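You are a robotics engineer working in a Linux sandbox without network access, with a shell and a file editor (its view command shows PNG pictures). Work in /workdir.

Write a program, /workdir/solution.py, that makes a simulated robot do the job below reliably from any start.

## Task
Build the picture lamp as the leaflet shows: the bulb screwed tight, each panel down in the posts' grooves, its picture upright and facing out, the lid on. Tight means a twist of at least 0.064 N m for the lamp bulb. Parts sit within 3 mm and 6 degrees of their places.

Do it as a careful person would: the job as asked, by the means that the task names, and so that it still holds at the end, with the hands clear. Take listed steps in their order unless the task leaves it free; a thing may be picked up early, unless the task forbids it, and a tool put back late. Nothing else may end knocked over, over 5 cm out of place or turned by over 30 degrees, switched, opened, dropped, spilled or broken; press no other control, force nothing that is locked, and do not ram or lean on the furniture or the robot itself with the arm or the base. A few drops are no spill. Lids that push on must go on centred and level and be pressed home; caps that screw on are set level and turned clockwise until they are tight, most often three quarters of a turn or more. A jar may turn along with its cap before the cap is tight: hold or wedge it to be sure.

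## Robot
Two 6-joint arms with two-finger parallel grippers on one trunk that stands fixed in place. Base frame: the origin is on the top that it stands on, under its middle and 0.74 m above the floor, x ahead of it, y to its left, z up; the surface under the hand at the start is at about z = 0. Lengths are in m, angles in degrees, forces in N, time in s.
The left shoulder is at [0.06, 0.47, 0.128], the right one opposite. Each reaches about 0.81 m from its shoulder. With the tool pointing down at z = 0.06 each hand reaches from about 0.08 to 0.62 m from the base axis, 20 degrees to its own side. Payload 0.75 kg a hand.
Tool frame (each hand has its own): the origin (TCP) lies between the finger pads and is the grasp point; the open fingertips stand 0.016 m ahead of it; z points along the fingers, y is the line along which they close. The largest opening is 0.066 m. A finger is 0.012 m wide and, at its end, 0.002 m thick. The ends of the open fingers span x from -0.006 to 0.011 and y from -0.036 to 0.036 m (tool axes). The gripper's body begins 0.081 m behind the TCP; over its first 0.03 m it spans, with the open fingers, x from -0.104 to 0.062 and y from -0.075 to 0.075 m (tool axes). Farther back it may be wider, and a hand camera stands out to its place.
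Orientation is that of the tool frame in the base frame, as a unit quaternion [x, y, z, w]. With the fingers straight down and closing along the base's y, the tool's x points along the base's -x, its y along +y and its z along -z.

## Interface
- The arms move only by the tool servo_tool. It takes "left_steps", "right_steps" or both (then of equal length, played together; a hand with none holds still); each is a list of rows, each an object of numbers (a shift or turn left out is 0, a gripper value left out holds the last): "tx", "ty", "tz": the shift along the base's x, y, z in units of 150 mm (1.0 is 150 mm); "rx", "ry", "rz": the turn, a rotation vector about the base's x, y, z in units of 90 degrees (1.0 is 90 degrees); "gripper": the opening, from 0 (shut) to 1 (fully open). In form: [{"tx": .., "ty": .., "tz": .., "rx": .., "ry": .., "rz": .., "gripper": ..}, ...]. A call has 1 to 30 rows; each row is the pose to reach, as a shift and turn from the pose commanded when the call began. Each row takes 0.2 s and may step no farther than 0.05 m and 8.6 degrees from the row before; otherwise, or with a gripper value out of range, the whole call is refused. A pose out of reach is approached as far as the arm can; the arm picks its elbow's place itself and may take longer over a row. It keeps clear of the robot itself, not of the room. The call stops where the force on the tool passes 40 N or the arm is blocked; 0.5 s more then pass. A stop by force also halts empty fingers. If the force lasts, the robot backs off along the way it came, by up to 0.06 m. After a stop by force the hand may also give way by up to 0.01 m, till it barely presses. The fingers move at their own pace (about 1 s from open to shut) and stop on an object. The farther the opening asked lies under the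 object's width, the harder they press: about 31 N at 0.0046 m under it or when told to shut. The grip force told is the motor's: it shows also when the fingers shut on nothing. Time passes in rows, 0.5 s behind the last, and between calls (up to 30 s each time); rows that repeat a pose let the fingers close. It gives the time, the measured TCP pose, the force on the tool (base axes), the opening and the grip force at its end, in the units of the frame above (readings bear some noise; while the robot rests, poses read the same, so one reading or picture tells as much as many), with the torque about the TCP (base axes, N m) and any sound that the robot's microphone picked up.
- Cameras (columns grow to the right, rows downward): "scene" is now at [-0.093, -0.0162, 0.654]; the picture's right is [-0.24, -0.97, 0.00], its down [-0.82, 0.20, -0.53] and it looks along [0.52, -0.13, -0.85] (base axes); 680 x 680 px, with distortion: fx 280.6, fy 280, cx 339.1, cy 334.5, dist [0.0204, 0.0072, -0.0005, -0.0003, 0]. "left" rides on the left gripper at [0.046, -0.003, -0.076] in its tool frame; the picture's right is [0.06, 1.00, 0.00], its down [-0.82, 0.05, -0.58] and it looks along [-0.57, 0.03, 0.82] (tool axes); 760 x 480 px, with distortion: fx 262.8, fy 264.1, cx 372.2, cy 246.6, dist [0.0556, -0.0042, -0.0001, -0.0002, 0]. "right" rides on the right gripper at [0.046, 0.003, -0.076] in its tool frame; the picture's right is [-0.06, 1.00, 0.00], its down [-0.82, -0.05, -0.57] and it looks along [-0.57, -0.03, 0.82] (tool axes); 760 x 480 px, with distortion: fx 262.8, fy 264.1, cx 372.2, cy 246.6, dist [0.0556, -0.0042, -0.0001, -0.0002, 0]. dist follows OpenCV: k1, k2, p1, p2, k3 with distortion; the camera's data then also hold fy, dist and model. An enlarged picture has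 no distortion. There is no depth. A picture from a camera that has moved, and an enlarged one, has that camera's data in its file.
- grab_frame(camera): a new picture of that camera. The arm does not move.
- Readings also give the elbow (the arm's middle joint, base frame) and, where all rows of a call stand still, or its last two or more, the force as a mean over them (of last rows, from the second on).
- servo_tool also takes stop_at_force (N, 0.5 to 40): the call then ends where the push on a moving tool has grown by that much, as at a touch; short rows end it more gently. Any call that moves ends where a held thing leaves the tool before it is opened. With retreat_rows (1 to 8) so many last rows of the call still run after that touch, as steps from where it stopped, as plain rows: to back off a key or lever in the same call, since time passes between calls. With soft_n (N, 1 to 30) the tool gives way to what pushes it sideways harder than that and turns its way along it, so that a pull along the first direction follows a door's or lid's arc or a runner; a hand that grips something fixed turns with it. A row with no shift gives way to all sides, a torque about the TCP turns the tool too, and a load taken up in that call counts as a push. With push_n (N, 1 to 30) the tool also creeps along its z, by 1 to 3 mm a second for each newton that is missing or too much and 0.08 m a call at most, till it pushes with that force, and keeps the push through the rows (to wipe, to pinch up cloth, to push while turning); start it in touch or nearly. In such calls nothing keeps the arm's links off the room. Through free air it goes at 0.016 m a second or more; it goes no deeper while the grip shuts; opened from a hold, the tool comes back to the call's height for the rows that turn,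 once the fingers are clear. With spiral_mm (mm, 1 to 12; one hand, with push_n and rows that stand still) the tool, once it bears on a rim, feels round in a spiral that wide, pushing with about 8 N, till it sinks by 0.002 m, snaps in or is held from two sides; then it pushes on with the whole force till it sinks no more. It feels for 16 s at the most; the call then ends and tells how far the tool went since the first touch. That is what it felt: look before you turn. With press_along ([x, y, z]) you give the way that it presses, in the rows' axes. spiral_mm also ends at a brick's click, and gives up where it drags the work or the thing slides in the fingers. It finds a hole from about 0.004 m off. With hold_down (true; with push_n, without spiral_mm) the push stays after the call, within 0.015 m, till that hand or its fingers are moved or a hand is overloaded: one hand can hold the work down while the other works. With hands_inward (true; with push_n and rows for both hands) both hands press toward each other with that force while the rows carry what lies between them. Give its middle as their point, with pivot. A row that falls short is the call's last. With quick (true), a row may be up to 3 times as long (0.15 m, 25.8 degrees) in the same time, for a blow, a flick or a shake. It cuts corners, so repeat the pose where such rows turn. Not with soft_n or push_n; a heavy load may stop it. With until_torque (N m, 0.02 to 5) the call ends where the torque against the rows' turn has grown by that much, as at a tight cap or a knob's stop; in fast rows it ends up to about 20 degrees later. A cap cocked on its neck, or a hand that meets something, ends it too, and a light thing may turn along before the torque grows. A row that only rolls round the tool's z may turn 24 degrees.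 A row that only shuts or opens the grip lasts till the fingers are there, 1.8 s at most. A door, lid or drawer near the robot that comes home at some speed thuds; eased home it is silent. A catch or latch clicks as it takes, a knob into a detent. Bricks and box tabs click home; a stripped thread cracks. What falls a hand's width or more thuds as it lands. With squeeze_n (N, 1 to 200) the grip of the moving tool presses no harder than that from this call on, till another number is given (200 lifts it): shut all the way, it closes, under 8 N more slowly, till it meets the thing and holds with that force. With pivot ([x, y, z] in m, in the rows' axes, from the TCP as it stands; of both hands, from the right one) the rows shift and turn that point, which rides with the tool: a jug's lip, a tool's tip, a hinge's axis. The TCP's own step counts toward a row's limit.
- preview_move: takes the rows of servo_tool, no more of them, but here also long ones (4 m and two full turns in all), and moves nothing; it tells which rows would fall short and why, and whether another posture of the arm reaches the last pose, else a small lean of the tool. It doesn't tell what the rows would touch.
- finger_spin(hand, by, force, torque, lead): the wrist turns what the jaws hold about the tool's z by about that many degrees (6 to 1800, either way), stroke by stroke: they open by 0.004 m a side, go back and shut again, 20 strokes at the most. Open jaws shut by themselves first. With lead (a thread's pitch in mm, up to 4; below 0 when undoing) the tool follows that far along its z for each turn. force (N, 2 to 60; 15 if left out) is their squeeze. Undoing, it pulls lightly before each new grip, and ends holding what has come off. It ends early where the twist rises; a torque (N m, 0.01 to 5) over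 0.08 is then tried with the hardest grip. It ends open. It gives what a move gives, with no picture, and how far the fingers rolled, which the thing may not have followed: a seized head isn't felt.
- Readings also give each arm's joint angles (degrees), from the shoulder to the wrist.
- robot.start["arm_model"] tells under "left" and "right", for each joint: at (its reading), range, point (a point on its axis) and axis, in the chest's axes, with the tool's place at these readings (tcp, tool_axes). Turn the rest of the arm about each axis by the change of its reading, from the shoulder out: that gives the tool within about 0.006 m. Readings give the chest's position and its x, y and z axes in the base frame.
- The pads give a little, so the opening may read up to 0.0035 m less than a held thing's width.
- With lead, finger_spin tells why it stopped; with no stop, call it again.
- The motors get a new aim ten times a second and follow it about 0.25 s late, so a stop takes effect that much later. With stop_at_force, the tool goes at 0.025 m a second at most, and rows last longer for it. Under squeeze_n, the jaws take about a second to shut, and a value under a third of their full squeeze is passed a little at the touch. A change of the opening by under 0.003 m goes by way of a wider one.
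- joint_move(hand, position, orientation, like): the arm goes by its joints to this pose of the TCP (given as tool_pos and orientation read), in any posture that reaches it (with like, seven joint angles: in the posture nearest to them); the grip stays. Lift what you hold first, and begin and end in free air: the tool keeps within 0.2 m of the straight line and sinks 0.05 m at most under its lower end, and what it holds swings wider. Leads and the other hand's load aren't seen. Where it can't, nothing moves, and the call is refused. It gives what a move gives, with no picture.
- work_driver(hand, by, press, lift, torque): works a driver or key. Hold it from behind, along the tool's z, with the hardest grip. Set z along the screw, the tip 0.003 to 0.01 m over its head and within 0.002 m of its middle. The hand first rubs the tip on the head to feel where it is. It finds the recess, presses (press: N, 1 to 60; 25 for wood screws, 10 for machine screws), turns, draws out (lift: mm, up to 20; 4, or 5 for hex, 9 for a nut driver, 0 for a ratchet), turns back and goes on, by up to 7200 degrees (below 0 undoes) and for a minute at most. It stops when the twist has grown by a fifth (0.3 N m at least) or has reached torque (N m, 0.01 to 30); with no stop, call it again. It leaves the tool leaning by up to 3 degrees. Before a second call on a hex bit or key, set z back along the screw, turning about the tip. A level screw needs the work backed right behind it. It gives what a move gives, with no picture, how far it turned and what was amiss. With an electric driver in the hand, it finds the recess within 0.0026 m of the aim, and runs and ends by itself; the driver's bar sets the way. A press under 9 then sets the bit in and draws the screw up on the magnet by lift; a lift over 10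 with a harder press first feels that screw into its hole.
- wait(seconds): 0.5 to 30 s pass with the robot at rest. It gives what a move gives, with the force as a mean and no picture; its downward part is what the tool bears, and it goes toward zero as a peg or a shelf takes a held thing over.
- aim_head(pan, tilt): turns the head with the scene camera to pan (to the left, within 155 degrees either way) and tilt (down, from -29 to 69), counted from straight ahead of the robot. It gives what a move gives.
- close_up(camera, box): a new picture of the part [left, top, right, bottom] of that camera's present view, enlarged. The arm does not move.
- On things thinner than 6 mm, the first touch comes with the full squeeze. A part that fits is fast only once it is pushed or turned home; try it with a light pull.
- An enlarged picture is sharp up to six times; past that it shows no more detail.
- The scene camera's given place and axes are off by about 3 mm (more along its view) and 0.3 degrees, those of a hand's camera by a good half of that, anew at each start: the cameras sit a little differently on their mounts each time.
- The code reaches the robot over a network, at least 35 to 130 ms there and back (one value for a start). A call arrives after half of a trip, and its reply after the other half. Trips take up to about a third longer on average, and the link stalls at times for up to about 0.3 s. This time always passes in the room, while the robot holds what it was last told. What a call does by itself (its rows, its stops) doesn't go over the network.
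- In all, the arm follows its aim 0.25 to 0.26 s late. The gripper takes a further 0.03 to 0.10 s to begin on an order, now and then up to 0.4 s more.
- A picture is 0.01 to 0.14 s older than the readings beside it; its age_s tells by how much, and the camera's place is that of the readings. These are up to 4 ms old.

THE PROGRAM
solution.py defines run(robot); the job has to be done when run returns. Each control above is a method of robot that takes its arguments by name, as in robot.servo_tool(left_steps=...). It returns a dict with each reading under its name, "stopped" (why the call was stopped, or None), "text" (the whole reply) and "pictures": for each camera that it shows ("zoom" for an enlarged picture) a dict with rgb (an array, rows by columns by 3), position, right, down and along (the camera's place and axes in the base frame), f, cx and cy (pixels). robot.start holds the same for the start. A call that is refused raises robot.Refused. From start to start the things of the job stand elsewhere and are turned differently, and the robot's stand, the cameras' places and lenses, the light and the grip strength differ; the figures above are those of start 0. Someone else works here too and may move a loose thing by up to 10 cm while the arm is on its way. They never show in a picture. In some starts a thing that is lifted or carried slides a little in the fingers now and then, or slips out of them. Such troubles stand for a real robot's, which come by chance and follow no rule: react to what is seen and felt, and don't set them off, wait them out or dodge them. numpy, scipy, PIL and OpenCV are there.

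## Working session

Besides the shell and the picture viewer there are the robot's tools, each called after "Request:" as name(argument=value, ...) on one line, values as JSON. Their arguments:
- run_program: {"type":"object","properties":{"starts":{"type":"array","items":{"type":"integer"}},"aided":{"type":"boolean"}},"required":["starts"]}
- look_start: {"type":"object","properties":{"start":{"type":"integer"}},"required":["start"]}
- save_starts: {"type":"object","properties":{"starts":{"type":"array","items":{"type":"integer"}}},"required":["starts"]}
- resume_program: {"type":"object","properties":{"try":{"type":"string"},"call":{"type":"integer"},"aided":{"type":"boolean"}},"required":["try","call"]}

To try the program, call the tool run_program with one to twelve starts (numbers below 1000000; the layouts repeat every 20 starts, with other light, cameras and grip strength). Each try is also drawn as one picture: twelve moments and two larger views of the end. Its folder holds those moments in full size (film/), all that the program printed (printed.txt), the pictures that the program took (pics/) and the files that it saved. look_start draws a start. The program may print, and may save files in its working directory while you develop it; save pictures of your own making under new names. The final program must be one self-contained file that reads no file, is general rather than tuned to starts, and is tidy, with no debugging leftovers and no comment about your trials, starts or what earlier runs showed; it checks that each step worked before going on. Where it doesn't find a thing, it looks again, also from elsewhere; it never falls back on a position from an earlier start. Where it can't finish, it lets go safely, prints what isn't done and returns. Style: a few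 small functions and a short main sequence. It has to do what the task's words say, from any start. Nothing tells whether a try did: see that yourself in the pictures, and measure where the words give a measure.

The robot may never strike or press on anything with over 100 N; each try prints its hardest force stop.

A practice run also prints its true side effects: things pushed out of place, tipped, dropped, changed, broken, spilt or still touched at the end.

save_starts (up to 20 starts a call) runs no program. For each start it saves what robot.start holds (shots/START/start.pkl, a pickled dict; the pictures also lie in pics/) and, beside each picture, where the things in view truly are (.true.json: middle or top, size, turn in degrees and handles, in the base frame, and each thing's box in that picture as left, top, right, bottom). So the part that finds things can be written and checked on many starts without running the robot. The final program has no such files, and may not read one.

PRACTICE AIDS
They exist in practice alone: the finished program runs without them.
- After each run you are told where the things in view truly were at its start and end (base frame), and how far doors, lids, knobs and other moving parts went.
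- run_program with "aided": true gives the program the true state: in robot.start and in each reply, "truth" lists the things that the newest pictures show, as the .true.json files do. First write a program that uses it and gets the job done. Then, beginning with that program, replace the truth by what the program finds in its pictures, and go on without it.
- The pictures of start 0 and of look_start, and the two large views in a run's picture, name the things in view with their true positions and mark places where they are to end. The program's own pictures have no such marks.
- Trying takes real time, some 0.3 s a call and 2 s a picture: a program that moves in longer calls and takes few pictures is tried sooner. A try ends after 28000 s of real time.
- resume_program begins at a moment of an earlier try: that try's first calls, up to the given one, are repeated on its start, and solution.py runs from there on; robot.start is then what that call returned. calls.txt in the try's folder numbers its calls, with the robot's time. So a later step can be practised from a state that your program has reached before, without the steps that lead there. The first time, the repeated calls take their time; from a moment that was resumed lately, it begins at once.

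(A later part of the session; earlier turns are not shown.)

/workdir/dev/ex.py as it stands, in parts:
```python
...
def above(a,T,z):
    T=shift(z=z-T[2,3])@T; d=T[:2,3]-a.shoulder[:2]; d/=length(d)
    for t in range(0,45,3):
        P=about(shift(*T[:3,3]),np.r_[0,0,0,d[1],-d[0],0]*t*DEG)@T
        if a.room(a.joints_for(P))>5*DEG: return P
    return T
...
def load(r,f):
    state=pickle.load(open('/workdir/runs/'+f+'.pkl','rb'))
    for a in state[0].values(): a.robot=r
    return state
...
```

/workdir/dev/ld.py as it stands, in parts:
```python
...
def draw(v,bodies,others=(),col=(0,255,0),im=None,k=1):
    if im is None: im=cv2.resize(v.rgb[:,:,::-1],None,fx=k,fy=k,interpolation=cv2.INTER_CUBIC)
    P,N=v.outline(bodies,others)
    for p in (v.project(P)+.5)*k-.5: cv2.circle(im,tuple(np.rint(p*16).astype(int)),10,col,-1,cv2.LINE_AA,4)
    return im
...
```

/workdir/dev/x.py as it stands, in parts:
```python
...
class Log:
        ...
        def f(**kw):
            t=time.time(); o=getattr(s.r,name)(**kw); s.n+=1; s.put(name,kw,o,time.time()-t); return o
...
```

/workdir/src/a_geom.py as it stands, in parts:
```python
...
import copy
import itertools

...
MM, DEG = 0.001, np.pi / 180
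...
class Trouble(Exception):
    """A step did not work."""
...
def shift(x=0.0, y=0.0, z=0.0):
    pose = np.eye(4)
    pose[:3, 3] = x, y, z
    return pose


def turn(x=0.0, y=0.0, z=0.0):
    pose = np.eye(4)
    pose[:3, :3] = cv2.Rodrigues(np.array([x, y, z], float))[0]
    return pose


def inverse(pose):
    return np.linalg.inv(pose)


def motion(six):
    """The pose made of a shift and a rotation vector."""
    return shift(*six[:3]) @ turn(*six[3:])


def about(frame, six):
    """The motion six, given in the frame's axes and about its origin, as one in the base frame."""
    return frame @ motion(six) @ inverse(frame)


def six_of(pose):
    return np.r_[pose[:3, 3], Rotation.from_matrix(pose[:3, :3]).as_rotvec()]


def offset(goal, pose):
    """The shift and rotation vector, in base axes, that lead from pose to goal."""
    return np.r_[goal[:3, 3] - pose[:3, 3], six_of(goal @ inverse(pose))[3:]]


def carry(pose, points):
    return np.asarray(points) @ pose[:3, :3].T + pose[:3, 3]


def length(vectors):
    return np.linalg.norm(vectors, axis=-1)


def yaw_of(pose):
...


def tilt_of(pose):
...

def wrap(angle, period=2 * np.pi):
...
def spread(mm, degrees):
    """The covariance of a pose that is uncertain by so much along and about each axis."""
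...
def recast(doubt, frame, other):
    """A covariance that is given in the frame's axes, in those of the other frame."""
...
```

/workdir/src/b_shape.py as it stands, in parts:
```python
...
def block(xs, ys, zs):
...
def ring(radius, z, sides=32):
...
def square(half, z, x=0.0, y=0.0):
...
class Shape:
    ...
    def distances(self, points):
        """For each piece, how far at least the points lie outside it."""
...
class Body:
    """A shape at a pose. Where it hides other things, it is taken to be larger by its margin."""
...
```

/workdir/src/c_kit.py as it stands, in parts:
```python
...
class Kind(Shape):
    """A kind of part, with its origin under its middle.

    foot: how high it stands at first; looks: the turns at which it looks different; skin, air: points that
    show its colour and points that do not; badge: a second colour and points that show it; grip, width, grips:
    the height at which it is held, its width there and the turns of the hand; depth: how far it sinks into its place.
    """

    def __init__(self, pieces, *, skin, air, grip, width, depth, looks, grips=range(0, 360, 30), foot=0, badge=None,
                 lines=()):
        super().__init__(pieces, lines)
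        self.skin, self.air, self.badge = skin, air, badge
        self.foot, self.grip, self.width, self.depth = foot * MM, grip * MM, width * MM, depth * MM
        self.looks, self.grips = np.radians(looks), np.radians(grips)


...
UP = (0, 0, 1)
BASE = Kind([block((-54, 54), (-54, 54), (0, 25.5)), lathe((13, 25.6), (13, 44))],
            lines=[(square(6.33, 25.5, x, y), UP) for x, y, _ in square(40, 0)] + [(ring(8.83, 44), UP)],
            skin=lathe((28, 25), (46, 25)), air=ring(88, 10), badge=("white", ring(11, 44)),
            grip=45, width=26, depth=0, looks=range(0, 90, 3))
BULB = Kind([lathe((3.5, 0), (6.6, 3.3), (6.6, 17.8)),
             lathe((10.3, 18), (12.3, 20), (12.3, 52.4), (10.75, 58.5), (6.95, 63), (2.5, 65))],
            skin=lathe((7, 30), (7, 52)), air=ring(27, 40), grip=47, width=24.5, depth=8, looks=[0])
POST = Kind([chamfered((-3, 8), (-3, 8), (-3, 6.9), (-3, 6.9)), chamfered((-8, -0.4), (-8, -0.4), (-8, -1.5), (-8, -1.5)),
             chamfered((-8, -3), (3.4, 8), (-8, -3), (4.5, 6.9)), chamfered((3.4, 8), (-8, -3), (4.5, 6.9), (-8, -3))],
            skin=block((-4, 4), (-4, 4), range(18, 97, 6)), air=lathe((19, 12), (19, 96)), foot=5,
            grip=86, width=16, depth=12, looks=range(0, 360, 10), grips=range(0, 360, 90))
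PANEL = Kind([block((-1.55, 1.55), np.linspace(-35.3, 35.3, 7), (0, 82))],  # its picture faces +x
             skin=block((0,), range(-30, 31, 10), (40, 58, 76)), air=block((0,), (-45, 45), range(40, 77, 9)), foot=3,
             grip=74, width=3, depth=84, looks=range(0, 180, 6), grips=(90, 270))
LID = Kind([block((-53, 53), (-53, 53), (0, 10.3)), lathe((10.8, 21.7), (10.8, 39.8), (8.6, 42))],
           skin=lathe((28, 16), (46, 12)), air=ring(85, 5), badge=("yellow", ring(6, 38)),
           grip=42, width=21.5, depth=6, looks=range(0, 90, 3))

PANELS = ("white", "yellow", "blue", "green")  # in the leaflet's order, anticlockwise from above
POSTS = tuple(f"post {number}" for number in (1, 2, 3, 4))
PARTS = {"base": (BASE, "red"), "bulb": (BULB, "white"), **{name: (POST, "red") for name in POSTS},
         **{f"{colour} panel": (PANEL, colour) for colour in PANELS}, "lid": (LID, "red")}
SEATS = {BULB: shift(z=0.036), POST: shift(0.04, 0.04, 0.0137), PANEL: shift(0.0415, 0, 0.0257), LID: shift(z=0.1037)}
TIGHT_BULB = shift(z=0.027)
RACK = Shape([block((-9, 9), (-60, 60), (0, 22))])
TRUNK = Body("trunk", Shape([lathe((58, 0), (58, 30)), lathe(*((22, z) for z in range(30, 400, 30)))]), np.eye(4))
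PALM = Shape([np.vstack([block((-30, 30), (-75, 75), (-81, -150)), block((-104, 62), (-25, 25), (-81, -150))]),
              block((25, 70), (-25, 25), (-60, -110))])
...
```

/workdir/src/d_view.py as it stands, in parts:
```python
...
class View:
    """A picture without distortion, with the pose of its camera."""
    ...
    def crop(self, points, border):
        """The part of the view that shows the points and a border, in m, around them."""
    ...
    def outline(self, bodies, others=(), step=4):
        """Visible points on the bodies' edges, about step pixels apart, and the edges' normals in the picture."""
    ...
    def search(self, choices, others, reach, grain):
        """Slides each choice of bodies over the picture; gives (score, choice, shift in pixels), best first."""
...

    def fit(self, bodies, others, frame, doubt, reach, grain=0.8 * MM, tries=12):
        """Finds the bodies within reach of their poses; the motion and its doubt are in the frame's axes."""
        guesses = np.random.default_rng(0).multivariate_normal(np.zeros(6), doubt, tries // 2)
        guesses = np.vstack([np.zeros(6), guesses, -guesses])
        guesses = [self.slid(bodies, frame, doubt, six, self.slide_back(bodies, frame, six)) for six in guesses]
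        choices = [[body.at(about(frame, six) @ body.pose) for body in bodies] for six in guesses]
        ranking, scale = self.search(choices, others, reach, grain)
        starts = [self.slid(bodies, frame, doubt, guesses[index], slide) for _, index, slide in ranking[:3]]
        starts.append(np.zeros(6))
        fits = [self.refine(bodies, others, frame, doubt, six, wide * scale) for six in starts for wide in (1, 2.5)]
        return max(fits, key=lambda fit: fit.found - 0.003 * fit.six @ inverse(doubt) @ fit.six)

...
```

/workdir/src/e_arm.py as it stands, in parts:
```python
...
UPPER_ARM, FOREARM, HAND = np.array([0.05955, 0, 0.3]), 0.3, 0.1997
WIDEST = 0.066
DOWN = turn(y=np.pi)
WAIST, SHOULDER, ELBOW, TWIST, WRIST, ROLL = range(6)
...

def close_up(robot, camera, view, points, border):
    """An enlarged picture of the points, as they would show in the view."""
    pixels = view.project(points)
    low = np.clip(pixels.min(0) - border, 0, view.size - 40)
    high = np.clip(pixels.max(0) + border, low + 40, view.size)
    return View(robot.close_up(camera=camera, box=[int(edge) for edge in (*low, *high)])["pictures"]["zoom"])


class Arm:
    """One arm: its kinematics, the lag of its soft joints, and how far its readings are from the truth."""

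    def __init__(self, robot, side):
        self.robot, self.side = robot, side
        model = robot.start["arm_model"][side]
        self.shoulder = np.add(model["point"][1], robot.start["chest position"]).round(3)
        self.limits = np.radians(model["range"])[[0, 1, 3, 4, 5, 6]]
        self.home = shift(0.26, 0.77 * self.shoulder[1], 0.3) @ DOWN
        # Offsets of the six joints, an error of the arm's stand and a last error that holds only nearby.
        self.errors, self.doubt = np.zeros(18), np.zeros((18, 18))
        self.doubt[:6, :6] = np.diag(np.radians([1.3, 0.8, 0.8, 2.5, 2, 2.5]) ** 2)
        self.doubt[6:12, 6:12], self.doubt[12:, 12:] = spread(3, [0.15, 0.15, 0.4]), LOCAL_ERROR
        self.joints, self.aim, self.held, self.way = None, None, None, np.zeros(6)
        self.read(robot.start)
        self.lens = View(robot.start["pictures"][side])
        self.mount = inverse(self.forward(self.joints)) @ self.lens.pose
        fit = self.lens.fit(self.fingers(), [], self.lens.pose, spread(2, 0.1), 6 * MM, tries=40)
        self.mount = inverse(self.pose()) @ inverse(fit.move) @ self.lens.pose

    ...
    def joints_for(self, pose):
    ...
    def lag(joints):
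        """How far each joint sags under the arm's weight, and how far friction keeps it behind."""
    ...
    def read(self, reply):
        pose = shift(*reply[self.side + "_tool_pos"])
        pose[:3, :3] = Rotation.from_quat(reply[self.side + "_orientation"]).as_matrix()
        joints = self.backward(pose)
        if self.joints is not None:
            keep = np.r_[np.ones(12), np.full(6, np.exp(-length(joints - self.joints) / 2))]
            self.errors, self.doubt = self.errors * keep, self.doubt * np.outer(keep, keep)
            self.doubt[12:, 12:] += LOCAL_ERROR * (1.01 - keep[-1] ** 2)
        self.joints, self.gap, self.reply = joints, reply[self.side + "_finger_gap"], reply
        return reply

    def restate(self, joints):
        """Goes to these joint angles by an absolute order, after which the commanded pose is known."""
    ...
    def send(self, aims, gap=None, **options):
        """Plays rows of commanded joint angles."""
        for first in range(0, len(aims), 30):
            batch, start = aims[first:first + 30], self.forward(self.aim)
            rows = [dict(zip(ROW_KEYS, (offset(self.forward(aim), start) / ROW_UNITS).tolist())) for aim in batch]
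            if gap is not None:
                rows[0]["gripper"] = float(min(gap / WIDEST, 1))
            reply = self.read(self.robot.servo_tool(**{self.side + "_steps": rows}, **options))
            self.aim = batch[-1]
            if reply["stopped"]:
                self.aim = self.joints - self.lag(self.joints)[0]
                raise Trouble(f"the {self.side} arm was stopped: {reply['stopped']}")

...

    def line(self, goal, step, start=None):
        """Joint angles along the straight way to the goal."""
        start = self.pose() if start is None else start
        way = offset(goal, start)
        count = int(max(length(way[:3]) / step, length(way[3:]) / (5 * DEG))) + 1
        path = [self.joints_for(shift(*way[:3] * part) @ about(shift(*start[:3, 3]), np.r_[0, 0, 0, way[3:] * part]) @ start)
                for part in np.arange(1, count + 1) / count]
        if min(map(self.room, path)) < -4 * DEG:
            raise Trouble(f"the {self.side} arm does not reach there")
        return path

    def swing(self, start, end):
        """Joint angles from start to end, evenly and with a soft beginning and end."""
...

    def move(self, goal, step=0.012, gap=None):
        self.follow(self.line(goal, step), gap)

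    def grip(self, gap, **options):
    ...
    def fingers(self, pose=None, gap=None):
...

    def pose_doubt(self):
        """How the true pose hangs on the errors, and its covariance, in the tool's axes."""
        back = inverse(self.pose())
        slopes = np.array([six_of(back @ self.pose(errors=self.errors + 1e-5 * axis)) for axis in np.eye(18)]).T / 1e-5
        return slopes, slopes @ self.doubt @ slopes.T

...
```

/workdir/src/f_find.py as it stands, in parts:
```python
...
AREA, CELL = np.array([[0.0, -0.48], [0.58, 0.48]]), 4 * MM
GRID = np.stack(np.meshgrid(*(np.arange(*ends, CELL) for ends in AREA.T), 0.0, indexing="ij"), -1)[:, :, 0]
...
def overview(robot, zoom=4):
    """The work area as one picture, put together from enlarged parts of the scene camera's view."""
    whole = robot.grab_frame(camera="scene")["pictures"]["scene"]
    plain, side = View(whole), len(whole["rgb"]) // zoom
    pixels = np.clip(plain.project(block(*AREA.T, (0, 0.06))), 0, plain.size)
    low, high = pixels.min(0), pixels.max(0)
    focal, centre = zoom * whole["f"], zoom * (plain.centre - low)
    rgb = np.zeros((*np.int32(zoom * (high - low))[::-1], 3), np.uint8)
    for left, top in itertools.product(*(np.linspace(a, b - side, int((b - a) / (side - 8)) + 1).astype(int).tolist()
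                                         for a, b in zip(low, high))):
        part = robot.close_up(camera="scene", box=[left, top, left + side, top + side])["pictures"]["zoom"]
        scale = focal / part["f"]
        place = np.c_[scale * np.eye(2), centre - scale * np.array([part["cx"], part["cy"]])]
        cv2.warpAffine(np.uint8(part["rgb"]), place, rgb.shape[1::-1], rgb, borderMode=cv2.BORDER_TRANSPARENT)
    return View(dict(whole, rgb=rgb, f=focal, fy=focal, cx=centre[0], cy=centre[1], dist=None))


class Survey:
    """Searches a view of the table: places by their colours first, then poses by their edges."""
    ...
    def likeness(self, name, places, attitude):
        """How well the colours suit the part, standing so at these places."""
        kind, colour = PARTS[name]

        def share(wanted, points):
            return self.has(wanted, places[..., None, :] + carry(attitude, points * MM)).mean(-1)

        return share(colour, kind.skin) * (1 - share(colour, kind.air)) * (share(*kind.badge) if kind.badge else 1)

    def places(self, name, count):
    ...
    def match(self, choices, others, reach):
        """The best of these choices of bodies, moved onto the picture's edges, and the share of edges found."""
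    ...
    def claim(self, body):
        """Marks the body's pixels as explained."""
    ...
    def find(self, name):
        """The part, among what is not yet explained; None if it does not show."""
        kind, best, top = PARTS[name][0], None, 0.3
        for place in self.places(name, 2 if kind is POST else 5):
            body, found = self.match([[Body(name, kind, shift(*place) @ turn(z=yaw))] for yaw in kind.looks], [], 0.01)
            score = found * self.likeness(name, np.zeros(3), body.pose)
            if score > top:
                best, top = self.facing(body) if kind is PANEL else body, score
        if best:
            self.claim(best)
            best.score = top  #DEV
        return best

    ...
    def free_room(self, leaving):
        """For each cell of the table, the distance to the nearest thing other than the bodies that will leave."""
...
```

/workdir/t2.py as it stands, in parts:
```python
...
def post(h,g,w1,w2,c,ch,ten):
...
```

```bash
cd /workdir && python3 - <<'E'
p='/workdir/src/f_find.py'; s=open(p).read()
s=s.replace('''        return share(colour, kind.skin) * (1 - share(colour, kind.air)) * (share(*kind.badge) if kind.badge else 1)
''','''        alone = 1 - np.maximum(share(colour, kind.air), 0.7 * share("white", kind.air))
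        return share(colour, kind.skin) * alone * (share(*kind.badge) if kind.badge else 1)
''').replace("kind, best, top = PARTS[name][0], None, 0.3\n","kind = PARTS[name][0]\n        best, top = None, 0.47 if name == \"white panel\" else 0.3\n")
s=s.replace("PARTS[name][0], None","PARTS[name][0], None")
open(p,'w').write(s)

p='/workdir/src/d_view.py'; s=open(p).read()
s=s.replace('''    def fit(self, bodies, others, frame, doubt, reach, grain=0.8 * MM, tries=12):
        """Finds the bodies within reach of their poses; the motion and its doubt are in the frame's axes."""
''','''    def fit(self, bodies, others, frame, doubt, reach, tries=16):
        """Finds the bodies within reach of their poses; the motion and its doubt are in the frame's axes."""
''').replace("self.search(choices, others, reach, grain)\n        starts","self.search(choices, others, reach, max(0.8 * MM, reach / 20))\n        starts")
open(p,'w').write(s)

p='/workdir/src/e_arm.py'; s=open(p).read()
a=s.index('def close_up('); b=s.index('class Arm')
s=s[:a]+s[b:]
s=s.replace("WIDEST = 0.066\n","WIDEST, CEILING = 0.066, 0.14\n")
s=s.replace("self.joints, self.aim, self.held, self.way = None, None, None, np.zeros(6)\n","self.joints, self.aim, self.way, self.gap = None, None, np.zeros(6), None\n        self.held, self.source, self.sighted = None, None, False\n")
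s=s.replace('''        self.joints, self.gap, self.reply = joints, reply[self.side + "_finger_gap"], reply
''','''        self.joints, self.gap = joints, reply[self.side + "_finger_gap"]
        self.reply = reply  #DEV
''')
s=s.replace('''                self.aim = self.joints - self.lag(self.joints)[0]
''','''                self.aim = self.joints
''')
s=s.replace('''    def move(self, goal, step=0.012, gap=None):
        self.follow(self.line(goal, step), gap)
''','''    def above(self, pose):
        """The pose, raised till the fingers and their load pass over all parts, and leaning as the reach needs."""
        corners = carry(pose, self.held.corners() if self.held else [[0, 0, 0.017]])
        rise = shift(z=max(0, CEILING - corners[:, 2].min()))
        pivot = shift(*corners[:, :2].mean(0), corners[:, 2].min())
        axis = np.cross(pose[:3, 3] - self.shoulder, UP)
        poses = [rise @ about(pivot, np.r_[0, 0, 0, axis / length(axis) * lean]) @ pose for lean in np.arange(15) * 3 * DEG]
        return next((pose for pose in poses if self.joints_for(pose)[ELBOW] > 38 * DEG), poses[-1])

    def move(self, goal, step=0.012, gap=None):
        self.follow(self.line(goal, step), gap)

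    def travel(self, goal, gap=None):
        """Goes up, and over the parts to the pose above the goal."""
        up, end = self.line(self.above(self.pose()), 0.02), self.joints_for(self.above(goal))
        if self.room(end) < -4 * DEG:
            raise Trouble(f"the {self.side} arm does not reach there")
        end = np.clip(end, *(self.limits + [2 * DEG, -2 * DEG]).T)
        self.follow(up, rest=False)
        self.follow(self.swing(up[-1], end), gap)
        if abs(self.joints - end).max() > 2 * DEG:
            self.restate(end)
''')
s=s.replace('''        if min(map(self.room, path)) < -4 * DEG:
            raise Trouble(f"the {self.side} arm does not reach there")
        return path
''','''        if min(map(self.room, path)) < -4 * DEG:
            raise Trouble(f"the {self.side} arm does not reach there")
        path = np.unwrap([self.joints, *path], axis=0)[1:]
        return list(np.clip(path, *(self.limits + [DEG, -DEG]).T))
''').replace('''    def line(self, goal, step, start=None):
        """Joint angles along the straight way to the goal."""
        start = self.pose() if start is None else start
''','''    def line(self, goal, step):
        """Joint angles along the straight way to the goal."""
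        start = self.pose()
''')
a=s.index('    def pose_doubt')
s=s[:a]+'''    def load(self):
        """What the fingers hold, in the base frame."""
        return [self.held.at(self.pose() @ self.held.pose)] if self.held else []

    def look(self, bodies, reach):
        """An enlarged picture of the bodies from this hand's camera."""
        self.lens.pose = self.pose() @ self.mount
        points = self.lens.outline(bodies, self.fingers())[0]
        if len(points) == 0:
            raise Trouble(f"the {bodies[0].name} is out of sight")
        part = self.lens.crop(points, reach)
        low = np.rint(self.lens.centre - part.centre).astype(int)
        view = View(self.robot.close_up(camera=self.side, box=[*low.tolist(), *(low + part.size).tolist()])["pictures"]["zoom"])
        view.pose = self.lens.pose
        return view

    def pose_doubt(self):
        """How the true pose hangs on the errors, and its covariance, in the tool's axes."""
        back = inverse(self.pose())
        slopes = np.array([six_of(back @ self.pose(errors=self.errors + 1e-5 * axis)) for axis in np.eye(18)]).T / 1e-5
        return slopes, slopes @ self.doubt @ slopes.T

    def learn(self, fit, doubt):
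        """Takes the hand's share of a seeming motion as its error; gives the share of the things seen."""
        before, gain = self.pose(), self.doubt @ self.pose_doubt()[0].T @ inverse(doubt)
        self.errors = self.errors + gain @ six_of(inverse(motion(fit.six)))
        self.doubt = self.doubt - gain @ (doubt - inverse(inverse(doubt) + fit.knowledge)) @ gain.T
        return self.pose() @ inverse(before) @ fit.move

    def sight(self, bodies, others, doubt):
        """Fits the bodies in a new picture; their doubt is given in the tool's axes."""
        blur = np.sqrt(recast(doubt, self.pose(), bodies[0].pose).diagonal()[:2].max())
        reach = np.clip(3 * blur, 6 * MM, 0.04)
        view = self.look(bodies, reach / 2)
        fit = view.fit(bodies, [*others, *self.fingers()], self.pose(), doubt, reach, 16 if reach < 0.015 else 40)
        if fit.found < 0.65:
            wider = view.fit(bodies, [*others, *self.fingers()], self.pose(), 4 * doubt, 1.5 * reach, 120)
            fit = wider if wider.found > fit.found + 0.05 else fit
        self.debug(view, bodies, others, fit)  #DEV
        if fit.found < 0.45:
            raise Trouble(f"the {bodies[0].name} is not where it was expected")
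        return fit

    def check_load(self):
        """Makes sure that the part is still held, and sees how it sits in the fingers."""
        kind = self.held.shape
        if not kind.width / 4 < self.gap < kind.width + 4 * MM:
            name, self.held = self.held.name, None
            raise Trouble(f"the {name} is not in the fingers")
        self.held.pose = motion(self.sight(self.load(), [], spread([2, 0.5, 2], kind.play)).six) @ self.held.pose

    def without_elbow(self, goal):
        """The joint angles that bring the load nearest to the goal with the elbow as it is."""
        joints, free = self.joints.copy(), np.delete(np.eye(6), ELBOW, axis=0)
        weights = np.array([1, 1, 1, 0.01, 0.01, 0.1])
        for _ in range(3):
            here = self.pose(joints) @ self.held.pose
            slopes = np.array([offset(self.pose(joints + 1e-5 * axis) @ self.held.pose, here) for axis in free]) / 1e-5
            joints += np.linalg.lstsq((slopes * weights).T, offset(goal, here) * weights, rcond=None)[0] @ free
        return joints

    def hover(self, goal, height):
        """Brings the load to where a turn of the shoulder alone lowers it by height onto the goal."""
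        joints = self.joints_for(goal @ inverse(self.held.pose))
        if self.room(joints) < -4 * DEG:
            raise Trouble(f"the {self.side} arm does not reach there")
        joints[SHOULDER] -= height / length(goal[:2, 3] - self.shoulder[:2])
        self.move(self.pose(joints))

    def dip(self, goal, slack):
        """Lines the load up with the light joints, then lowers it just past the goal with the shoulder."""
        for _ in range(5):
            wanted = self.without_elbow(goal)
            dipped = np.where(np.arange(6) == SHOULDER, wanted, self.joints)
            miss = offset(goal, self.pose(dipped) @ self.held.pose)
            if length([*miss[:2], 0.04 * miss[5]]) < slack:
                break
            sag, friction = self.lag(self.joints)
            aim = self.joints + wanted - dipped - sag
            self.send([aim + friction * np.clip((wanted - dipped) / (0.08 * DEG), -1, 1)] * 3 + [aim])
        way = np.eye(6)[SHOULDER] * (self.without_elbow(goal) - self.joints + 0.5 * DEG)
        self.follow([self.joints + way * part for part in (0.25, 0.5, 0.75, 1)])


'''
open(p,'w').write(s)

p='/workdir/src/c_kit.py'; s=open(p).read()
s=s.replace('''the turns of the hand; depth: how far it sinks into its place.
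''','''the turns of the hand; play: how far it may turn in the
    fingers, about the tool's axes; depth: how far it sinks into its place.
''').replace('''grip, width, depth, looks, grips=range(0, 360, 30), foot=0, badge=None,
                 lines=()):''','''grip, width, play, depth, looks, grips=range(0, 360, 30), foot=0,
                 badge=None, lines=()):''').replace("self.skin, self.air, self.badge = skin, air, badge","self.skin, self.air, self.badge, self.play = skin, air, badge, play")
s=s.replace("width=26,","width=26, play=(0.7, 2, 2),").replace("air=ring(27, 40), grip=47, width=24.5,","air=ring(27, 40),\n            grip=47, width=24.5, play=(0.3, 1, 0),").replace("width=16,","width=16, play=(0.4, 1.5, 0.4),").replace("width=3,","width=3, play=(0.2, 1, 0.3),").replace("width=21.5,","width=21.5, play=(0.7, 2, 2),")
open(p,'w').write(s)
E
cat > src/g_bench.py <<'E'
# ---------------------------------------------------------------- the bench

RESTING = spread([2, 2, 0.3], [0.1, 0.1, 1])
SURVEYED = spread([5, 5, 2], [1, 1, 2])
NEARBY = spread(1.5, 0.6)
Plan = collections.namedtuple("Plan", "cost arm grip goal")


class Bench:
    """The two arms, the lamp as far as it is built, and the parts that are still loose."""

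    def __init__(self, robot):
        self.robot, self.arms = robot, [Arm(robot, side) for side in ("left", "right")]
        self.place, self.doubt = None, SURVEYED  # of the lamp
        self.built, self.loose, self.room, self.screwed = {"base": np.eye(4)}, {}, None, 0.0
        for arm in self.arms:
            arm.restate(arm.joints_for(arm.home))

    def lamp(self, place=None):
        place = self.place if place is None else place
        return [Body(name, PARTS[name][0], place @ seat) for name, seat in self.built.items()]

    def rest(self, arm):
        if length(offset(arm.home, arm.pose())[:3]) > 0.05:
            arm.travel(arm.home)

    def views(self):
        """Views of the table: from the head, then from either hand."""
        for arm in self.arms:
            self.rest(arm)
        for pan, tilt in ((0, 62), (25, 50)):
            self.robot.aim_head(pan=pan, tilt=tilt)
            yield overview(self.robot)
        for arm in self.arms:
            arm.travel(shift(0.25, 0.35 * arm.shoulder[1], 0.3) @ DOWN)
            view = View(self.robot.grab_frame(camera=arm.side)["pictures"][arm.side])
            view.pose = arm.pose() @ arm.mount
            self.rest(arm)
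            yield view

    def find_lamp(self, survey):
        if len(self.built) == 1:
            base = survey.find("base")
            return base and base.pose
        choices = [self.lamp(self.place @ turn(z=yaw)) for yaw in np.radians(range(0, 360, 3))]
        base, found = survey.match(choices, [], 0.13)
        if found < 0.4:
            return None
        for body in self.lamp(base.pose):
            survey.claim(body)
        return base.pose

    def survey(self):
        """Finds the lamp and the loose parts anew; what does not show is looked for from elsewhere."""
        held = [arm.held.name for arm in self.arms if arm.held]
        order = {LID: 0, PANEL: 1, POST: 2, BULB: 3}
        missing = sorted(set(PARTS) - {*self.built, *held}, key=lambda name: (order[PARTS[name][0]], name))
        self.loose, seen = {}, False
        for view in self.views():
            survey = Survey(view)
            place = self.find_lamp(survey)
            if place is not None and not seen:
                self.place, self.doubt, seen = shift(*place[:2, 3]) @ turn(z=yaw_of(place)), SURVEYED, True
                self.room = survey.free_room(self.lamp())
            for body in self.loose.values():
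                survey.claim(body)
            self.loose.update({name: body for name in missing if (body := survey.find(name))})
            missing = [name for name in missing if name not in self.loose]
            self.debug(survey)  #DEV
            if seen and not missing:
                return
        if not seen:
            raise Trouble("the lamp's base is nowhere to be seen")

    def sight_lamp(self, arm, others=()):
        """Sees where the lamp is, and with that where the hand truly is."""
        doubt = arm.pose_doubt()[1] + recast(self.doubt, self.place, arm.pose())
        fit = arm.sight(self.lamp(), [*others, *arm.load()], doubt)
        self.place, self.doubt = arm.learn(fit, doubt) @ self.place, RESTING

    def call(self, arm):
        """Gives the middle of the table to this arm. A new arm first learns its errors from the lamp."""
        for other in self.arms:
            if other is not arm:
                self.rest(other)
        if not arm.sighted:
            x, y = self.place[:2, 3] - arm.shoulder[:2]
            for yaw in (np.arctan2(y, x), 0):
                arm.travel(shift(*self.place[:2, 3], 0.18) @ turn(z=yaw) @ DOWN, WIDEST)
                self.sight_lamp(arm)
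            arm.sighted = True

    def plan(self, body, goals, grips=None):
        """The hand, the grip and the index of the goal with which the body is best carried; None if there is none."""
        kind, plans = body.shape, []
        around = [TRUNK, *(other for other in self.loose.values() if other.name != body.name)]
        at_start = np.vstack([other.corners() for other in around + self.lamp() if other.name not in (body.name, "bulb")]
                             + [other.corners() for other in around if other.shape is BULB])
        at_goal = np.vstack([other.corners() for other in around + ([] if kind is BASE else self.lamp())])
        for arm, grip in itertools.product(self.arms, grips or grips_on(kind.grip, kind.grips)):
            start = body.pose @ grip
            cost = (awkwardness(arm, start, kind.width + 0.018, at_start) + outreach(start)
                    + awkwardness(arm, shift(z=0.045) @ start, kind.width + 0.018, at_start) + 15 * (1 + start[2, 2]))
            for index, goal in enumerate(goals if cost < np.inf else []):
                ends = [shift(z=height) @ goal @ grip for height in (0, kind.depth + 0.01)]
                plans.append(Plan(cost + sum(awkwardness(arm, end, kind.width + 0.018, at_goal) for end in ends),
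                                  arm, grip, index))
        return min((plan for plan in plans if plan.cost < np.inf), key=lambda plan: plan.cost, default=None)

    def work_spot(self):
        """The free place at which the arms best reach the lamp's corners and sides, clear of the trunk."""
        cells = np.argwhere(self.room > 0.055)
        spots = []
        for yaw in np.radians(range(0, 90, 15)):
            def points(local):
                return GRID[tuple(cells.T)][:, None] + carry(turn(z=yaw), local * MM)

            def span(local):
                return np.max([length(points(local) - arm.shoulder * [1, 1, 0]).max(1) for arm in self.arms], axis=0)

            rim = np.rint((points(block(*[np.linspace(-54, 54, 7)] * 2, (0,)))[..., :2] - AREA[0]) / CELL).astype(int)
            room = self.room[tuple(np.clip(rim, 0, np.array(self.room.shape) - 1).T)].min(0)
            shortfalls = [(0.022 - room) / 0.006, (span(ring(41.5, 0, 4)) - 0.5) / 0.02, (span(square(40, 0)) - 0.53) / 0.02,
                          (0.13 - length(points(ring(45, 0, 8))).min(1)) / 0.015]
            costs = (np.maximum(shortfalls, 0) ** 2).sum(0)
            spots.append((costs.min(), shift(*GRID[tuple(cells[costs.argmin()])]) @ turn(z=yaw)))
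        return min(spots, key=lambda spot: spot[0])[1]


def grips_on(height, yaws, leans=(0, -12, 12, -24, 24)):
    """Poses of the tool, in a part's frame, with the pads' middle line through its axis at that height."""
    return [shift(z=height) @ turn(z=yaw) @ DOWN @ turn(y=lean * DEG) @ shift(-2.5 * MM) for yaw in yaws for lean in leans]


def awkwardness(arm, pose, gap, points):
    """What it costs to have the hand at this pose, near the arm's limits or near these points."""
    room = arm.room(arm.joints_for(pose))
    if room < 0:
        return np.inf
    clear = min(body.shape.distances(carry(inverse(body.pose), points)).min()
                for body in [Body("palm", PALM, pose), *arm.fingers(pose, gap)])
    return np.inf if clear < 0 else 2 * max(0, 1 - room / (20 * DEG)) ** 2 + 3 * max(0, 1 - clear / 0.02) ** 2


def outreach(pose):
    """What it costs that the hand's bulky side points out of the work area, where the leaflets stand."""
    x, y = pose[:2, 3]
    return max(0, length([x, y]) - 0.3) * 10 * (1 - pose[:2, 0] @ [x, y] / length([x, y]))


E
cat > src/h_steps.py <<'E'
# ---------------------------------------------------------------- handling

def pick(bench, body, plan):
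    """Looks at the body from above and from near by, grips it and lifts it clear."""
    arm, grip, kind = plan.arm, plan.grip, body.shape
    bench.call(arm)
    others = [other for other in [*bench.loose.values(), *bench.lamp()] if other.name != body.name]
    others += [Body("rack", RACK, body.pose)] if kind is PANEL else []
    aside = min((body.pose @ grip @ shift(y=side) for side in (-0.03, 0.03)), key=lambda pose: abs(pose[0, 3] - 0.25))
    arm.travel(shift(z=0.05) @ (aside if kind is PANEL else body.pose @ grip), WIDEST)
    doubt = arm.pose_doubt()[1] + recast(SURVEYED, body.pose, arm.pose())
    body.pose = arm.sight([body], others, doubt).move @ body.pose
    arm.move(shift(z=0.045) @ body.pose @ grip, gap=kind.width + 0.018)
    body.pose = arm.sight([body], others, recast(NEARBY, body.pose, arm.pose())).move @ body.pose
    for _ in range(3):
        arm.move(body.pose @ grip, 8 * MM)
        if length(offset(body.pose @ grip, arm.pose())[:3] * [1, 1, 0.5]) < 1.5 * MM:
            break
    arm.grip(0)
    if not max(kind.width / 4, kind.width - 4 * MM) < arm.gap < kind.width + 2 * MM:
        raise Trouble(f"the fingers did not get the {body.name}")
    miss = six_of(inverse(arm.pose()) @ body.pose @ grip)
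    arm.held, arm.source = body.at(motion(miss * [1, 0, 1, 0, 1, 0]) @ inverse(grip)), body.pose
    bench.loose.pop(body.name, None)
    arm.follow(arm.line(shift(z=0.035) @ arm.pose(), 8 * MM), rest=False)


def lower(arm, goal, step):
    """Lowers the load toward the goal; gives the height at which it stays."""
    arm.move(goal @ inverse(arm.held.pose), step)
    return arm.load()[0].pose[2, 3]


def release(arm):
    """Takes the strain off the arm, opens the fingers and draws them up."""
    arm.follow([arm.joints])
    arm.grip(arm.held.shape.width + 0.018)
    arm.held = None
    arm.follow(arm.line(shift(z=0.035) @ arm.pose(), 8 * MM), rest=False)


def set_down(arm, goal):
    """Stands the load at the goal and lets go; gives the pose in which it was left."""
    arm.travel(goal @ inverse(arm.held.pose))
    arm.check_load()
    lower(arm, shift(z=0.025) @ goal, 0.015)
    lower(arm, shift(z=-6 * MM) @ goal, 4 * MM)
    pose = arm.load()[0].pose
    release(arm)
    return pose


def look_ahead(bench, arm, seat):
    """Carries the load to the lamp and looks at both. The lid would hide the lamp, so it stops beside it."""
    pose = bench.place @ seat @ inverse(arm.held.pose)
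    if arm.held.shape is LID:
        pose = max((pose @ shift(-0.015, side) for side in (-0.115, 0.115)),
                   key=lambda pose: 2 * length(pose[:2, 3]) - length(pose[:2, 3] - arm.shoulder[:2]))
    arm.travel(pose)
    arm.check_load()
    bench.sight_lamp(arm)


def insert(bench, arm, seat):
    """Lowers the load into its seat. Where it stays on the rim, it is lifted and aimed anew, at last a little aside."""
    name, kind = arm.held.name, arm.held.shape
    for aside in [(0, 0)] * 3 + list(ring(1.2 * MM, 0, 4)[:, :2]):
        mouth = seat @ shift(*aside, kind.depth)
        look_ahead(bench, arm, seat)
        if kind is LID:
            arm.travel(bench.place @ seat @ inverse(arm.held.pose))
        arm.hover(bench.place @ mouth, 7 * MM)
        arm.check_load()
        if kind is not LID:
            bench.sight_lamp(arm)
        arm.dip(bench.place @ mouth, 0.6 * MM if kind is PANEL else 0.9 * MM)
        goal = bench.place @ seat
        height = lower(arm, goal @ shift(z=kind.depth - 0.013), 3 * MM) - goal[2, 3]
        arm.note("entered", height)  #DEV
        if height < max(kind.depth / 2, kind.depth - 5 * MM):
            for _ in range(3):
                height = lower(arm, goal @ shift(z=-6 * MM), 5 * MM) - goal[2, 3]
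                arm.note("pressed", height)  #DEV
                if height < 3 * MM:
                    break
            return release(arm)
    raise Trouble(f"the {name} does not go in")


def is_seated(bench, arm, name, seat):
    """Looks whether the part sits in its seat. One that shows near it, but not in it, counts as loose."""
    kind = PARTS[name][0]
    if kind is LID:
        arm.move(arm.above(shift(z=0.02) @ arm.pose()))
    else:
        centre = bench.place @ shift(*seat[:2, 3] / 2, 0.18)
        arm.travel(shift(*centre[:3, 3]) @ turn(z=yaw_of(arm.pose() @ DOWN)) @ DOWN, WIDEST)
        bench.sight_lamp(arm, [Body(name, kind, bench.place @ seat, 3 * MM)])
    body = Body(name, kind, bench.place @ seat)
    body.pose = arm.sight([body], bench.lamp(), recast(spread([1, 1, 3], 1), body.pose, arm.pose())).move @ body.pose
    error = inverse(bench.place @ seat) @ body.pose
    arm.note("seated", *six_of(error))  #DEV
    if abs(error[2, 3]) < 3 * MM and tilt_of(error) < (2 if kind is LID else 5) * DEG:
        return True
    bench.loose[name] = body
    return False


def build_in(bench, name, seats):
    """Puts the part into the handiest of these seats, and sees that it sits there."""
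    arm = next((arm for arm in bench.arms if arm.held), None)
    if arm:
        seat = max(seats, key=lambda seat: arm.room(arm.joints_for(bench.place @ seat @ inverse(arm.held.pose))))
    else:
        if name not in bench.loose:
            raise Trouble(f"the {name} is nowhere to be seen")
        plan = bench.plan(bench.loose[name], [bench.place @ seat for seat in seats])
        if plan is None:
            set_out(bench)
            raise Trouble(f"no hand can bring the {name} to the lamp")
        arm, seat = plan.arm, seats[plan.goal]
        pick(bench, bench.loose[name], plan)
    insert(bench, arm, seat)
    if not is_seated(bench, arm, name, seat):
        raise Trouble(f"the {name} does not sit right")
    bench.built[name] = seat


def around(seat, count=4):
    return [turn(z=2 * np.pi * index / count) @ seat for index in range(count)]


# ---------------------------------------------------------------- the steps

def set_out(bench):
    """Stands the base where both arms can work on it."""
    goals = [bench.work_spot() @ pose for pose in around(np.eye(4))]
    if min(length(offset(goal, bench.place) * [1, 1, 0, 0, 0, 0.06]) for goal in goals) < 0.01:
        return
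    height = BULB.grip + bench.built["bulb"][2, 3] if "bulb" in bench.built else BASE.grip
    plan = bench.plan(bench.lamp()[0], goals, grips_on(height, BASE.grips))
    if plan is None:
        raise Trouble("no hand can move the base")
    bench.call(plan.arm)
    pick(bench, bench.lamp()[0], plan)
    pose = set_down(plan.arm, goals[plan.goal])
    bench.place = shift(*pose[:2, 3]) @ turn(z=yaw_of(pose))
    plan.arm.travel(plan.arm.pose(), WIDEST)
    bench.sight_lamp(plan.arm)


def stroke(bench, arm, path):
    """Turns the gripped bulb along the path while pressing the base onto the table; tells whether it is tight.

    It is tight when the base is seen to turn along while the wrist is wound up by more than TIGHT_TWIST.
    """
    sag, friction = arm.lag(arm.joints)
    press = np.eye(6)[SHOULDER] * (friction + 0.8 * DEG) + np.eye(6)[ELBOW] * 0.6 * DEG
    aims = list(np.array(path) - path[0] + arm.joints - sag + press)[1:]
    rows, yaw = len(aims) if bench.screwed < LOOSE_TURNS else 2, yaw_of(bench.place)
    for first in range(0, len(aims), rows):
        arm.send(aims[first:first + rows])
        bench.screwed += rows * STROKE_STEP
        if rows == 2:
            bench.doubt = spread([2, 2, 0.3], [0.1, 0.1, 5])
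            bench.sight_lamp(arm)
            twist = (arm.aim - arm.joints - friction)[ROLL] * WRIST_STIFFNESS
            arm.note("twist", twist, wrap(yaw - yaw_of(bench.place)) / DEG / 1e3, arm.reply[arm.side + "_torque"][2])  #DEV
            if wrap(yaw - yaw_of(bench.place)) > 3 * DEG:
                return twist > TIGHT_TWIST
            yaw = yaw_of(bench.place)
    return False


STROKE_STEP, LOOSE_TURNS = 6 * DEG, 800 * DEG
WRIST_STIFFNESS, TIGHT_TWIST = 10.4, 0.09  # N m per radian, N m


def screw_tight(bench):
    """Turns the bulb clockwise, stroke by stroke, with the hand's bulky side away from the trunk."""
    arm = min(bench.arms, key=lambda arm: length(arm.pose()[:3, 3] - bench.place[:3, 3]))
    bench.call(arm)
    x, y = bench.place[:2, 3] - arm.shoulder[:2]
    first = min(np.arctan2(y, x) + 165 * DEG, max(np.arctan2(y, x), 78 * DEG))

    def poses():
        axis = shift(*(bench.place @ bench.built["bulb"])[:3, 3])
        return [axis @ grip for grip in grips_on(BULB.grip, first - STROKE_STEP * np.arange(27), [0])]

    arm.travel(poses()[0], BULB.width + 0.018)
    bench.sight_lamp(arm)
    for _ in range(12):
        arm.move(poses()[0])
        arm.grip(0)
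        if arm.gap < BULB.width - 4 * MM:
            raise Trouble("the fingers did not get the bulb")
        path = [arm.joints_for(pose) for pose in poses()]
        tight = stroke(bench, arm, path)
        arm.follow([arm.joints])
        arm.grip(BULB.width + 0.018)
        bench.built["bulb"] = shift(z=max(TIGHT_BULB[2, 3], SEATS[BULB][2, 3] - bench.screwed * 2.9 * MM / (2 * np.pi)))
        if tight:
            del bench.built["bulb"]
            seated = is_seated(bench, arm, "bulb", TIGHT_BULB)
            bench.built["bulb"] = TIGHT_BULB
            if seated:
                return
            raise Trouble("the bulb is stuck above its seat")
        arm.follow([joints for joints in path[::-1] if joints[ROLL] < arm.joints[ROLL]])
        bench.sight_lamp(arm)
    raise Trouble("the bulb does not come tight")


def stand_post(bench):
    """Stands the leftmost loose post in the leftmost free hole, its grooves toward its neighbours."""
    taken = [bench.built[name] for name in POSTS if name in bench.built]
    free = [seat for seat in around(SEATS[POST]) if not any(np.allclose(seat, other) for other in taken)]
    posts = [body for body in [*bench.loose.values()] if body.shape is POST]
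    held = [arm.held.name for arm in bench.arms if arm.held]
    if not posts and not held:
        raise Trouble("no further post is to be seen")
    name = held[0] if held else max(posts, key=lambda post: post.pose[1, 3]).name
    build_in(bench, name, [max(free, key=lambda seat: (bench.place @ seat)[1, 3])])


def slide_panel(bench, index):
    """Slides a panel in. The first one takes the side that suits all four best; the others follow it."""
    names = [f"{colour} panel" for colour in PANELS]

    def cost(first):
        plans = [bench.plan(bench.loose[name], [bench.place @ seat])
                 for name, seat in zip(names, around(first)) if name in bench.loose]
        return sum(plan.cost if plan else 1000 for plan in plans)

    first = bench.built[names[0]] if index else min(around(SEATS[PANEL]), key=cost)
    build_in(bench, names[index], [around(first)[index]])


def recover(bench):
    """Brings the hands up and to rest, and looks over the table again."""
    for arm in bench.arms:
        if arm.held and arm.gap < arm.held.shape.width / 4:
            arm.held = None
        if not arm.held:
            arm.grip(min(WIDEST, arm.gap + 0.012))
        arm.travel(arm.pose())
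        arm.restate(arm.joints)
        if arm.held and arm.held.shape is BASE:
            set_down(arm, arm.source)
    bench.survey()


def persist(bench, step):
    """Tries the step, after each failure from a new look at the table; tells whether it was done."""
    for attempt in range(5):
        try:
            if attempt:
                recover(bench)
            step(bench)
            return True
        except (Trouble, bench.robot.Refused) as trouble:
            print("Trouble:", trouble)
    return False


def clear_hands(bench):
    """Puts back what is still held and takes the hands away."""
    for arm in bench.arms:
        if arm.held:
            set_down(arm, arm.source)
        bench.rest(arm)


STEPS = [("finding the parts", Bench.survey),
         ("setting out the base", set_out),
         ("setting the bulb in", lambda bench: build_in(bench, "bulb", around(SEATS[BULB], 12))),
         ("screwing the bulb tight", screw_tight),
         *((name, stand_post) for name in POSTS),
         *((f"the {colour} panel", functools.partial(slide_panel, index=index)) for index, colour in enumerate(PANELS)),
         ("the lid", lambda bench: build_in(bench, "lid", around(SEATS[LID])))]


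def run(robot):
    bench = Bench(robot)
    left = list(STEPS)
    while left and persist(bench, left[0][1]):
        left.pop(0)
    persist(bench, clear_hands)
    print("Not done: " + ", ".join(label for label, _ in left) if left else "The lamp is built.")
E
sed -i 's/^import itertools/import functools\nimport itertools/' src/a_geom.py
cat > dev/dbg.py <<'E'
# development harness: logs to dev.txt, saves overlays and checkpoints
import sys,time,traceback; sys.path.insert(0,'/workdir/dev')
import ld
from ld import *
from x import Log,truth
F=open('dev.txt','w'); N=[0]; R=[None,0]; LAG=[]
def say(*a): print(R[0].n+R[1],*a,file=F,flush=True)
def debug(a,v,bodies,others,f):
    ot=[*others,*a.fingers()]; N[0]+=1
    cv2.imwrite('f%03d.jpg'%N[0],draw(v,[b.at(f.move@b.pose) for b in bodies],ot))
    pickle.dump(dict(rgb=cv2.imencode('.png',v.rgb)[1],pose=v.pose,focal=v.focal,centre=v.centre,tool=a.pose(),gap=a.gap,move=f.move,bodies=[(b.name,b.pose) for b in bodies],others=[(b.name,b.pose,b.margin) for b in ot]),open('f%03d.pkl'%N[0],'wb'))
    say('  f%03d'%N[0],a.side[0],sys._getframe(2).f_code.co_name,bodies[0].name,len(bodies),'found %.2f'%f.found,f.points,offset(f.move@bodies[0].pose,bodies[0].pose)*U,'gap %.1f'%(a.gap*1e3))
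def note(a,tag,*v): say('  ',tag,np.array(v)*(U if len(v)==6 else 1e3))
def sdebug(b,s):
    N[0]+=1; cv2.imwrite('f%03d.jpg'%N[0],draw(s.view,[*b.loose.values(),*(b.lamp() if b.place is not None else [])] or [TRUNK]))
    v=s.view; pickle.dump(dict(rgb=cv2.imencode('.png',v.rgb)[1],pose=v.pose,focal=v.focal,centre=v.centre,built=b.built,place=b.place),open('f%03d.pkl'%N[0],'wb'))
    say('  f%03d survey'%N[0],b.place is not None and b.place[:2,3]*1e3,{n[:2]+n[-1]:round(float(getattr(x,'score',0)),2) for n,x in b.loose.items()})
Arm.debug=debug; Arm.note=note; Bench.debug=sdebug
_dip=Arm.dip
def dip(a,goal,slack):
    n=R[0].n; _dip(a,goal,slack); say('   dip',R[0].n-n,six_of(inverse(goal)@a.load()[0].pose)*U)
Arm.dip=dip
_follow=Arm.follow
def follow(a,path,gap=None,rest=True):
    q=a.joints; _follow(a,path,gap,rest)
    if rest: LAG.append((a.side,a.held and a.held.name,q,path[-2] if len(path)>1 else q,path[-1],a.joints))
Arm.follow=follow
_pick=ld.pick
def pick(bench,body,plan): say('  pick',body.name,plan.arm.side,'cost %.1f'%plan.cost,'lean %.0f'%(180-tilt_of(plan.grip)/DEG),body.pose[:3,3]*1e3); _pick(bench,body,plan)
ld.pick=pick
KINDS={k:getattr(ld,k) for k in('BASE','BULB','POST','PANEL','LID')}
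class P(pickle.Pickler):
    def persistent_id(s,o): return 'robot' if o is R[0] else next((k for k,v in KINDS.items() if v is o),None)
class Q(pickle.Unpickler):
    def persistent_load(s,k): return R[0] if k=='robot' else KINDS[k]
def _print(*a): say('!!',*a); print(R[0].n+R[1],*a)
ld.print=_print
def main(robot,resume=None,hook=None):
    r=R[0]=Log(robot); first=0; t0=time.time()
    if resume: bench,first,R[1]=Q(open('/workdir/runs/'+resume+'.pkl','rb')).load()
    else: bench=Bench(r)
    try:
        for i in range(first,len(STEPS)):
            P(open('s%d.pkl'%i,'wb')).dump((bench,i,r.n+R[1])); say('STEP',i,STEPS[i][0],'real %.0f'%(time.time()-t0))
            if hook and hook(bench,i): break
            if not persist(bench,STEPS[i][1]): _print('NOT DONE',STEPS[i][0]); break
        else: _print('built')
        persist(bench,clear_hands)
    finally: pickle.dump(LAG,open('lag.pkl','wb'))
E
cat > solution.py <<'E'
import sys; sys.path.insert(0,'/workdir/dev')
from dbg import *
def run(robot): main(robot)
E
cat > t.py <<'E'
import sys,time; sys.path.insert(0,'dev')
from ld import *
class R: start=pickle.load(open('shots/0/start.pkl','rb'))
arms=[Arm(R,s) for s in('left','right')]
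for d in sorted(glob.glob('runs/017*')):
    p,T=pickle.load(open(d+'/over.pkl','rb')); p['rgb']=cv2.imread(d+'/over.png')[:,:,::-1]; t0=time.time(); v=View(p).crop(block(*AREA.T,(0,.06)),0)
    b=Bench.__new__(Bench); b.arms=arms; b.built={'base':np.eye(4)}; b.views=lambda:[v]; b.debug=lambda s:0; b.survey()
    spot=b.work_spot(); f=lambda p:'%s%.1f/%.0f'%(p.arm.side[0],p.cost,180-tilt_of(p.grip)/DEG) if p else 'NONE'
    out=[d[-3:],spot[:2,3]*1e3,round(yaw_of(spot)/DEG),'base',f(b.plan(b.lamp()[0],[spot@q for q in around(np.eye(4))]))]; b.place=spot
    def build_in(b,name,seats):
        p=b.plan(b.loose[name],[b.place@s for s in seats]); out.append(name[:2]+':'+f(p)); b.loose.pop(name); b.built[name]=seats[p.goal if p else 0]
    import ld; ld.build_in=build_in
    for n,s in STEPS[2:3]+STEPS[4:]: s(b)
    print(*out,'%.0fs'%(time.time()-t0))
E
OMP_NUM_THREADS=1 python3 t.py
```

```text
100 [164.   0.] 15 base l0.0/0 bu:r0.0/0 po:r0.0/0 po:r0.1/0 po:r0.2/0 po:r0.2/0 wh:l1.1/0 ye:l0.2/0 bl:l0.3/0 gr:l0.9/0 li:r0.1/0 7s
103 [164.  -4.] 75 base l0.0/0 bu:r0.0/0 po:r0.0/0 po:r0.0/0 po:r0.0/0 po:r0.1/0 wh:l0.5/0 ye:l0.3/0 bl:l0.2/0 gr:l0.6/0 li:r0.0/0 8s
105 [160.   0.] 15 base r0.0/0 bu:r0.0/0 po:r0.0/0 po:r0.2/0 po:r0.2/0 po:r0.2/0 wh:l1.1/0 ye:l0.2/0 bl:l0.2/0 gr:l0.9/0 li:r0.0/0 7s
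106 [152.   0.] 0 base l0.0/0 bu:r0.0/0 po:l0.0/0 po:l0.5/0 po:l0.4/0 po:r0.0/0 wh:l1.0/0 ye:l1.3/0 bl:l0.4/0 gr:l1.3/0 li:l0.0/0 8s
108 [200.   8.] 30 base l0.3/0 bu:r0.0/0 po:r0.2/0 po:r0.0/0 po:r0.0/0 po:r0.1/0 wh:l0.9/0 ye:l0.6/0 bl:l0.2/0 gr:l0.9/0 li:r0.0/0 7s
112 [124.  -4.] 15 base r0.0/0 bu:r0.0/0 po:r0.0/0 po:r1.8/24 po:r0.1/0 po:r0.1/0 wh:r1.9/24 ye:l0.3/0 bl:r2.4/0 gr:l1.1/0 li:r0.0/0 8s
116 [160.   0.] 75 base l0.0/0 bu:r1.2/12 po:l0.0/0 po:r0.0/0 po:r0.1/0 po:r0.0/0 wh:l0.9/0 ye:l0.5/0 bl:l0.4/0 gr:l0.9/0 li:r0.0/0 8s
118 [156. -20.] 0 base r0.0/0 bu:l0.0/0 po:l0.0/0 po:r0.0/0 po:r0.0/0 po:r0.0/0 wh:l0.9/0 ye:l2.0/12 bl:l0.5/0 gr:l0.9/0 li:l0.2/0 10s
```

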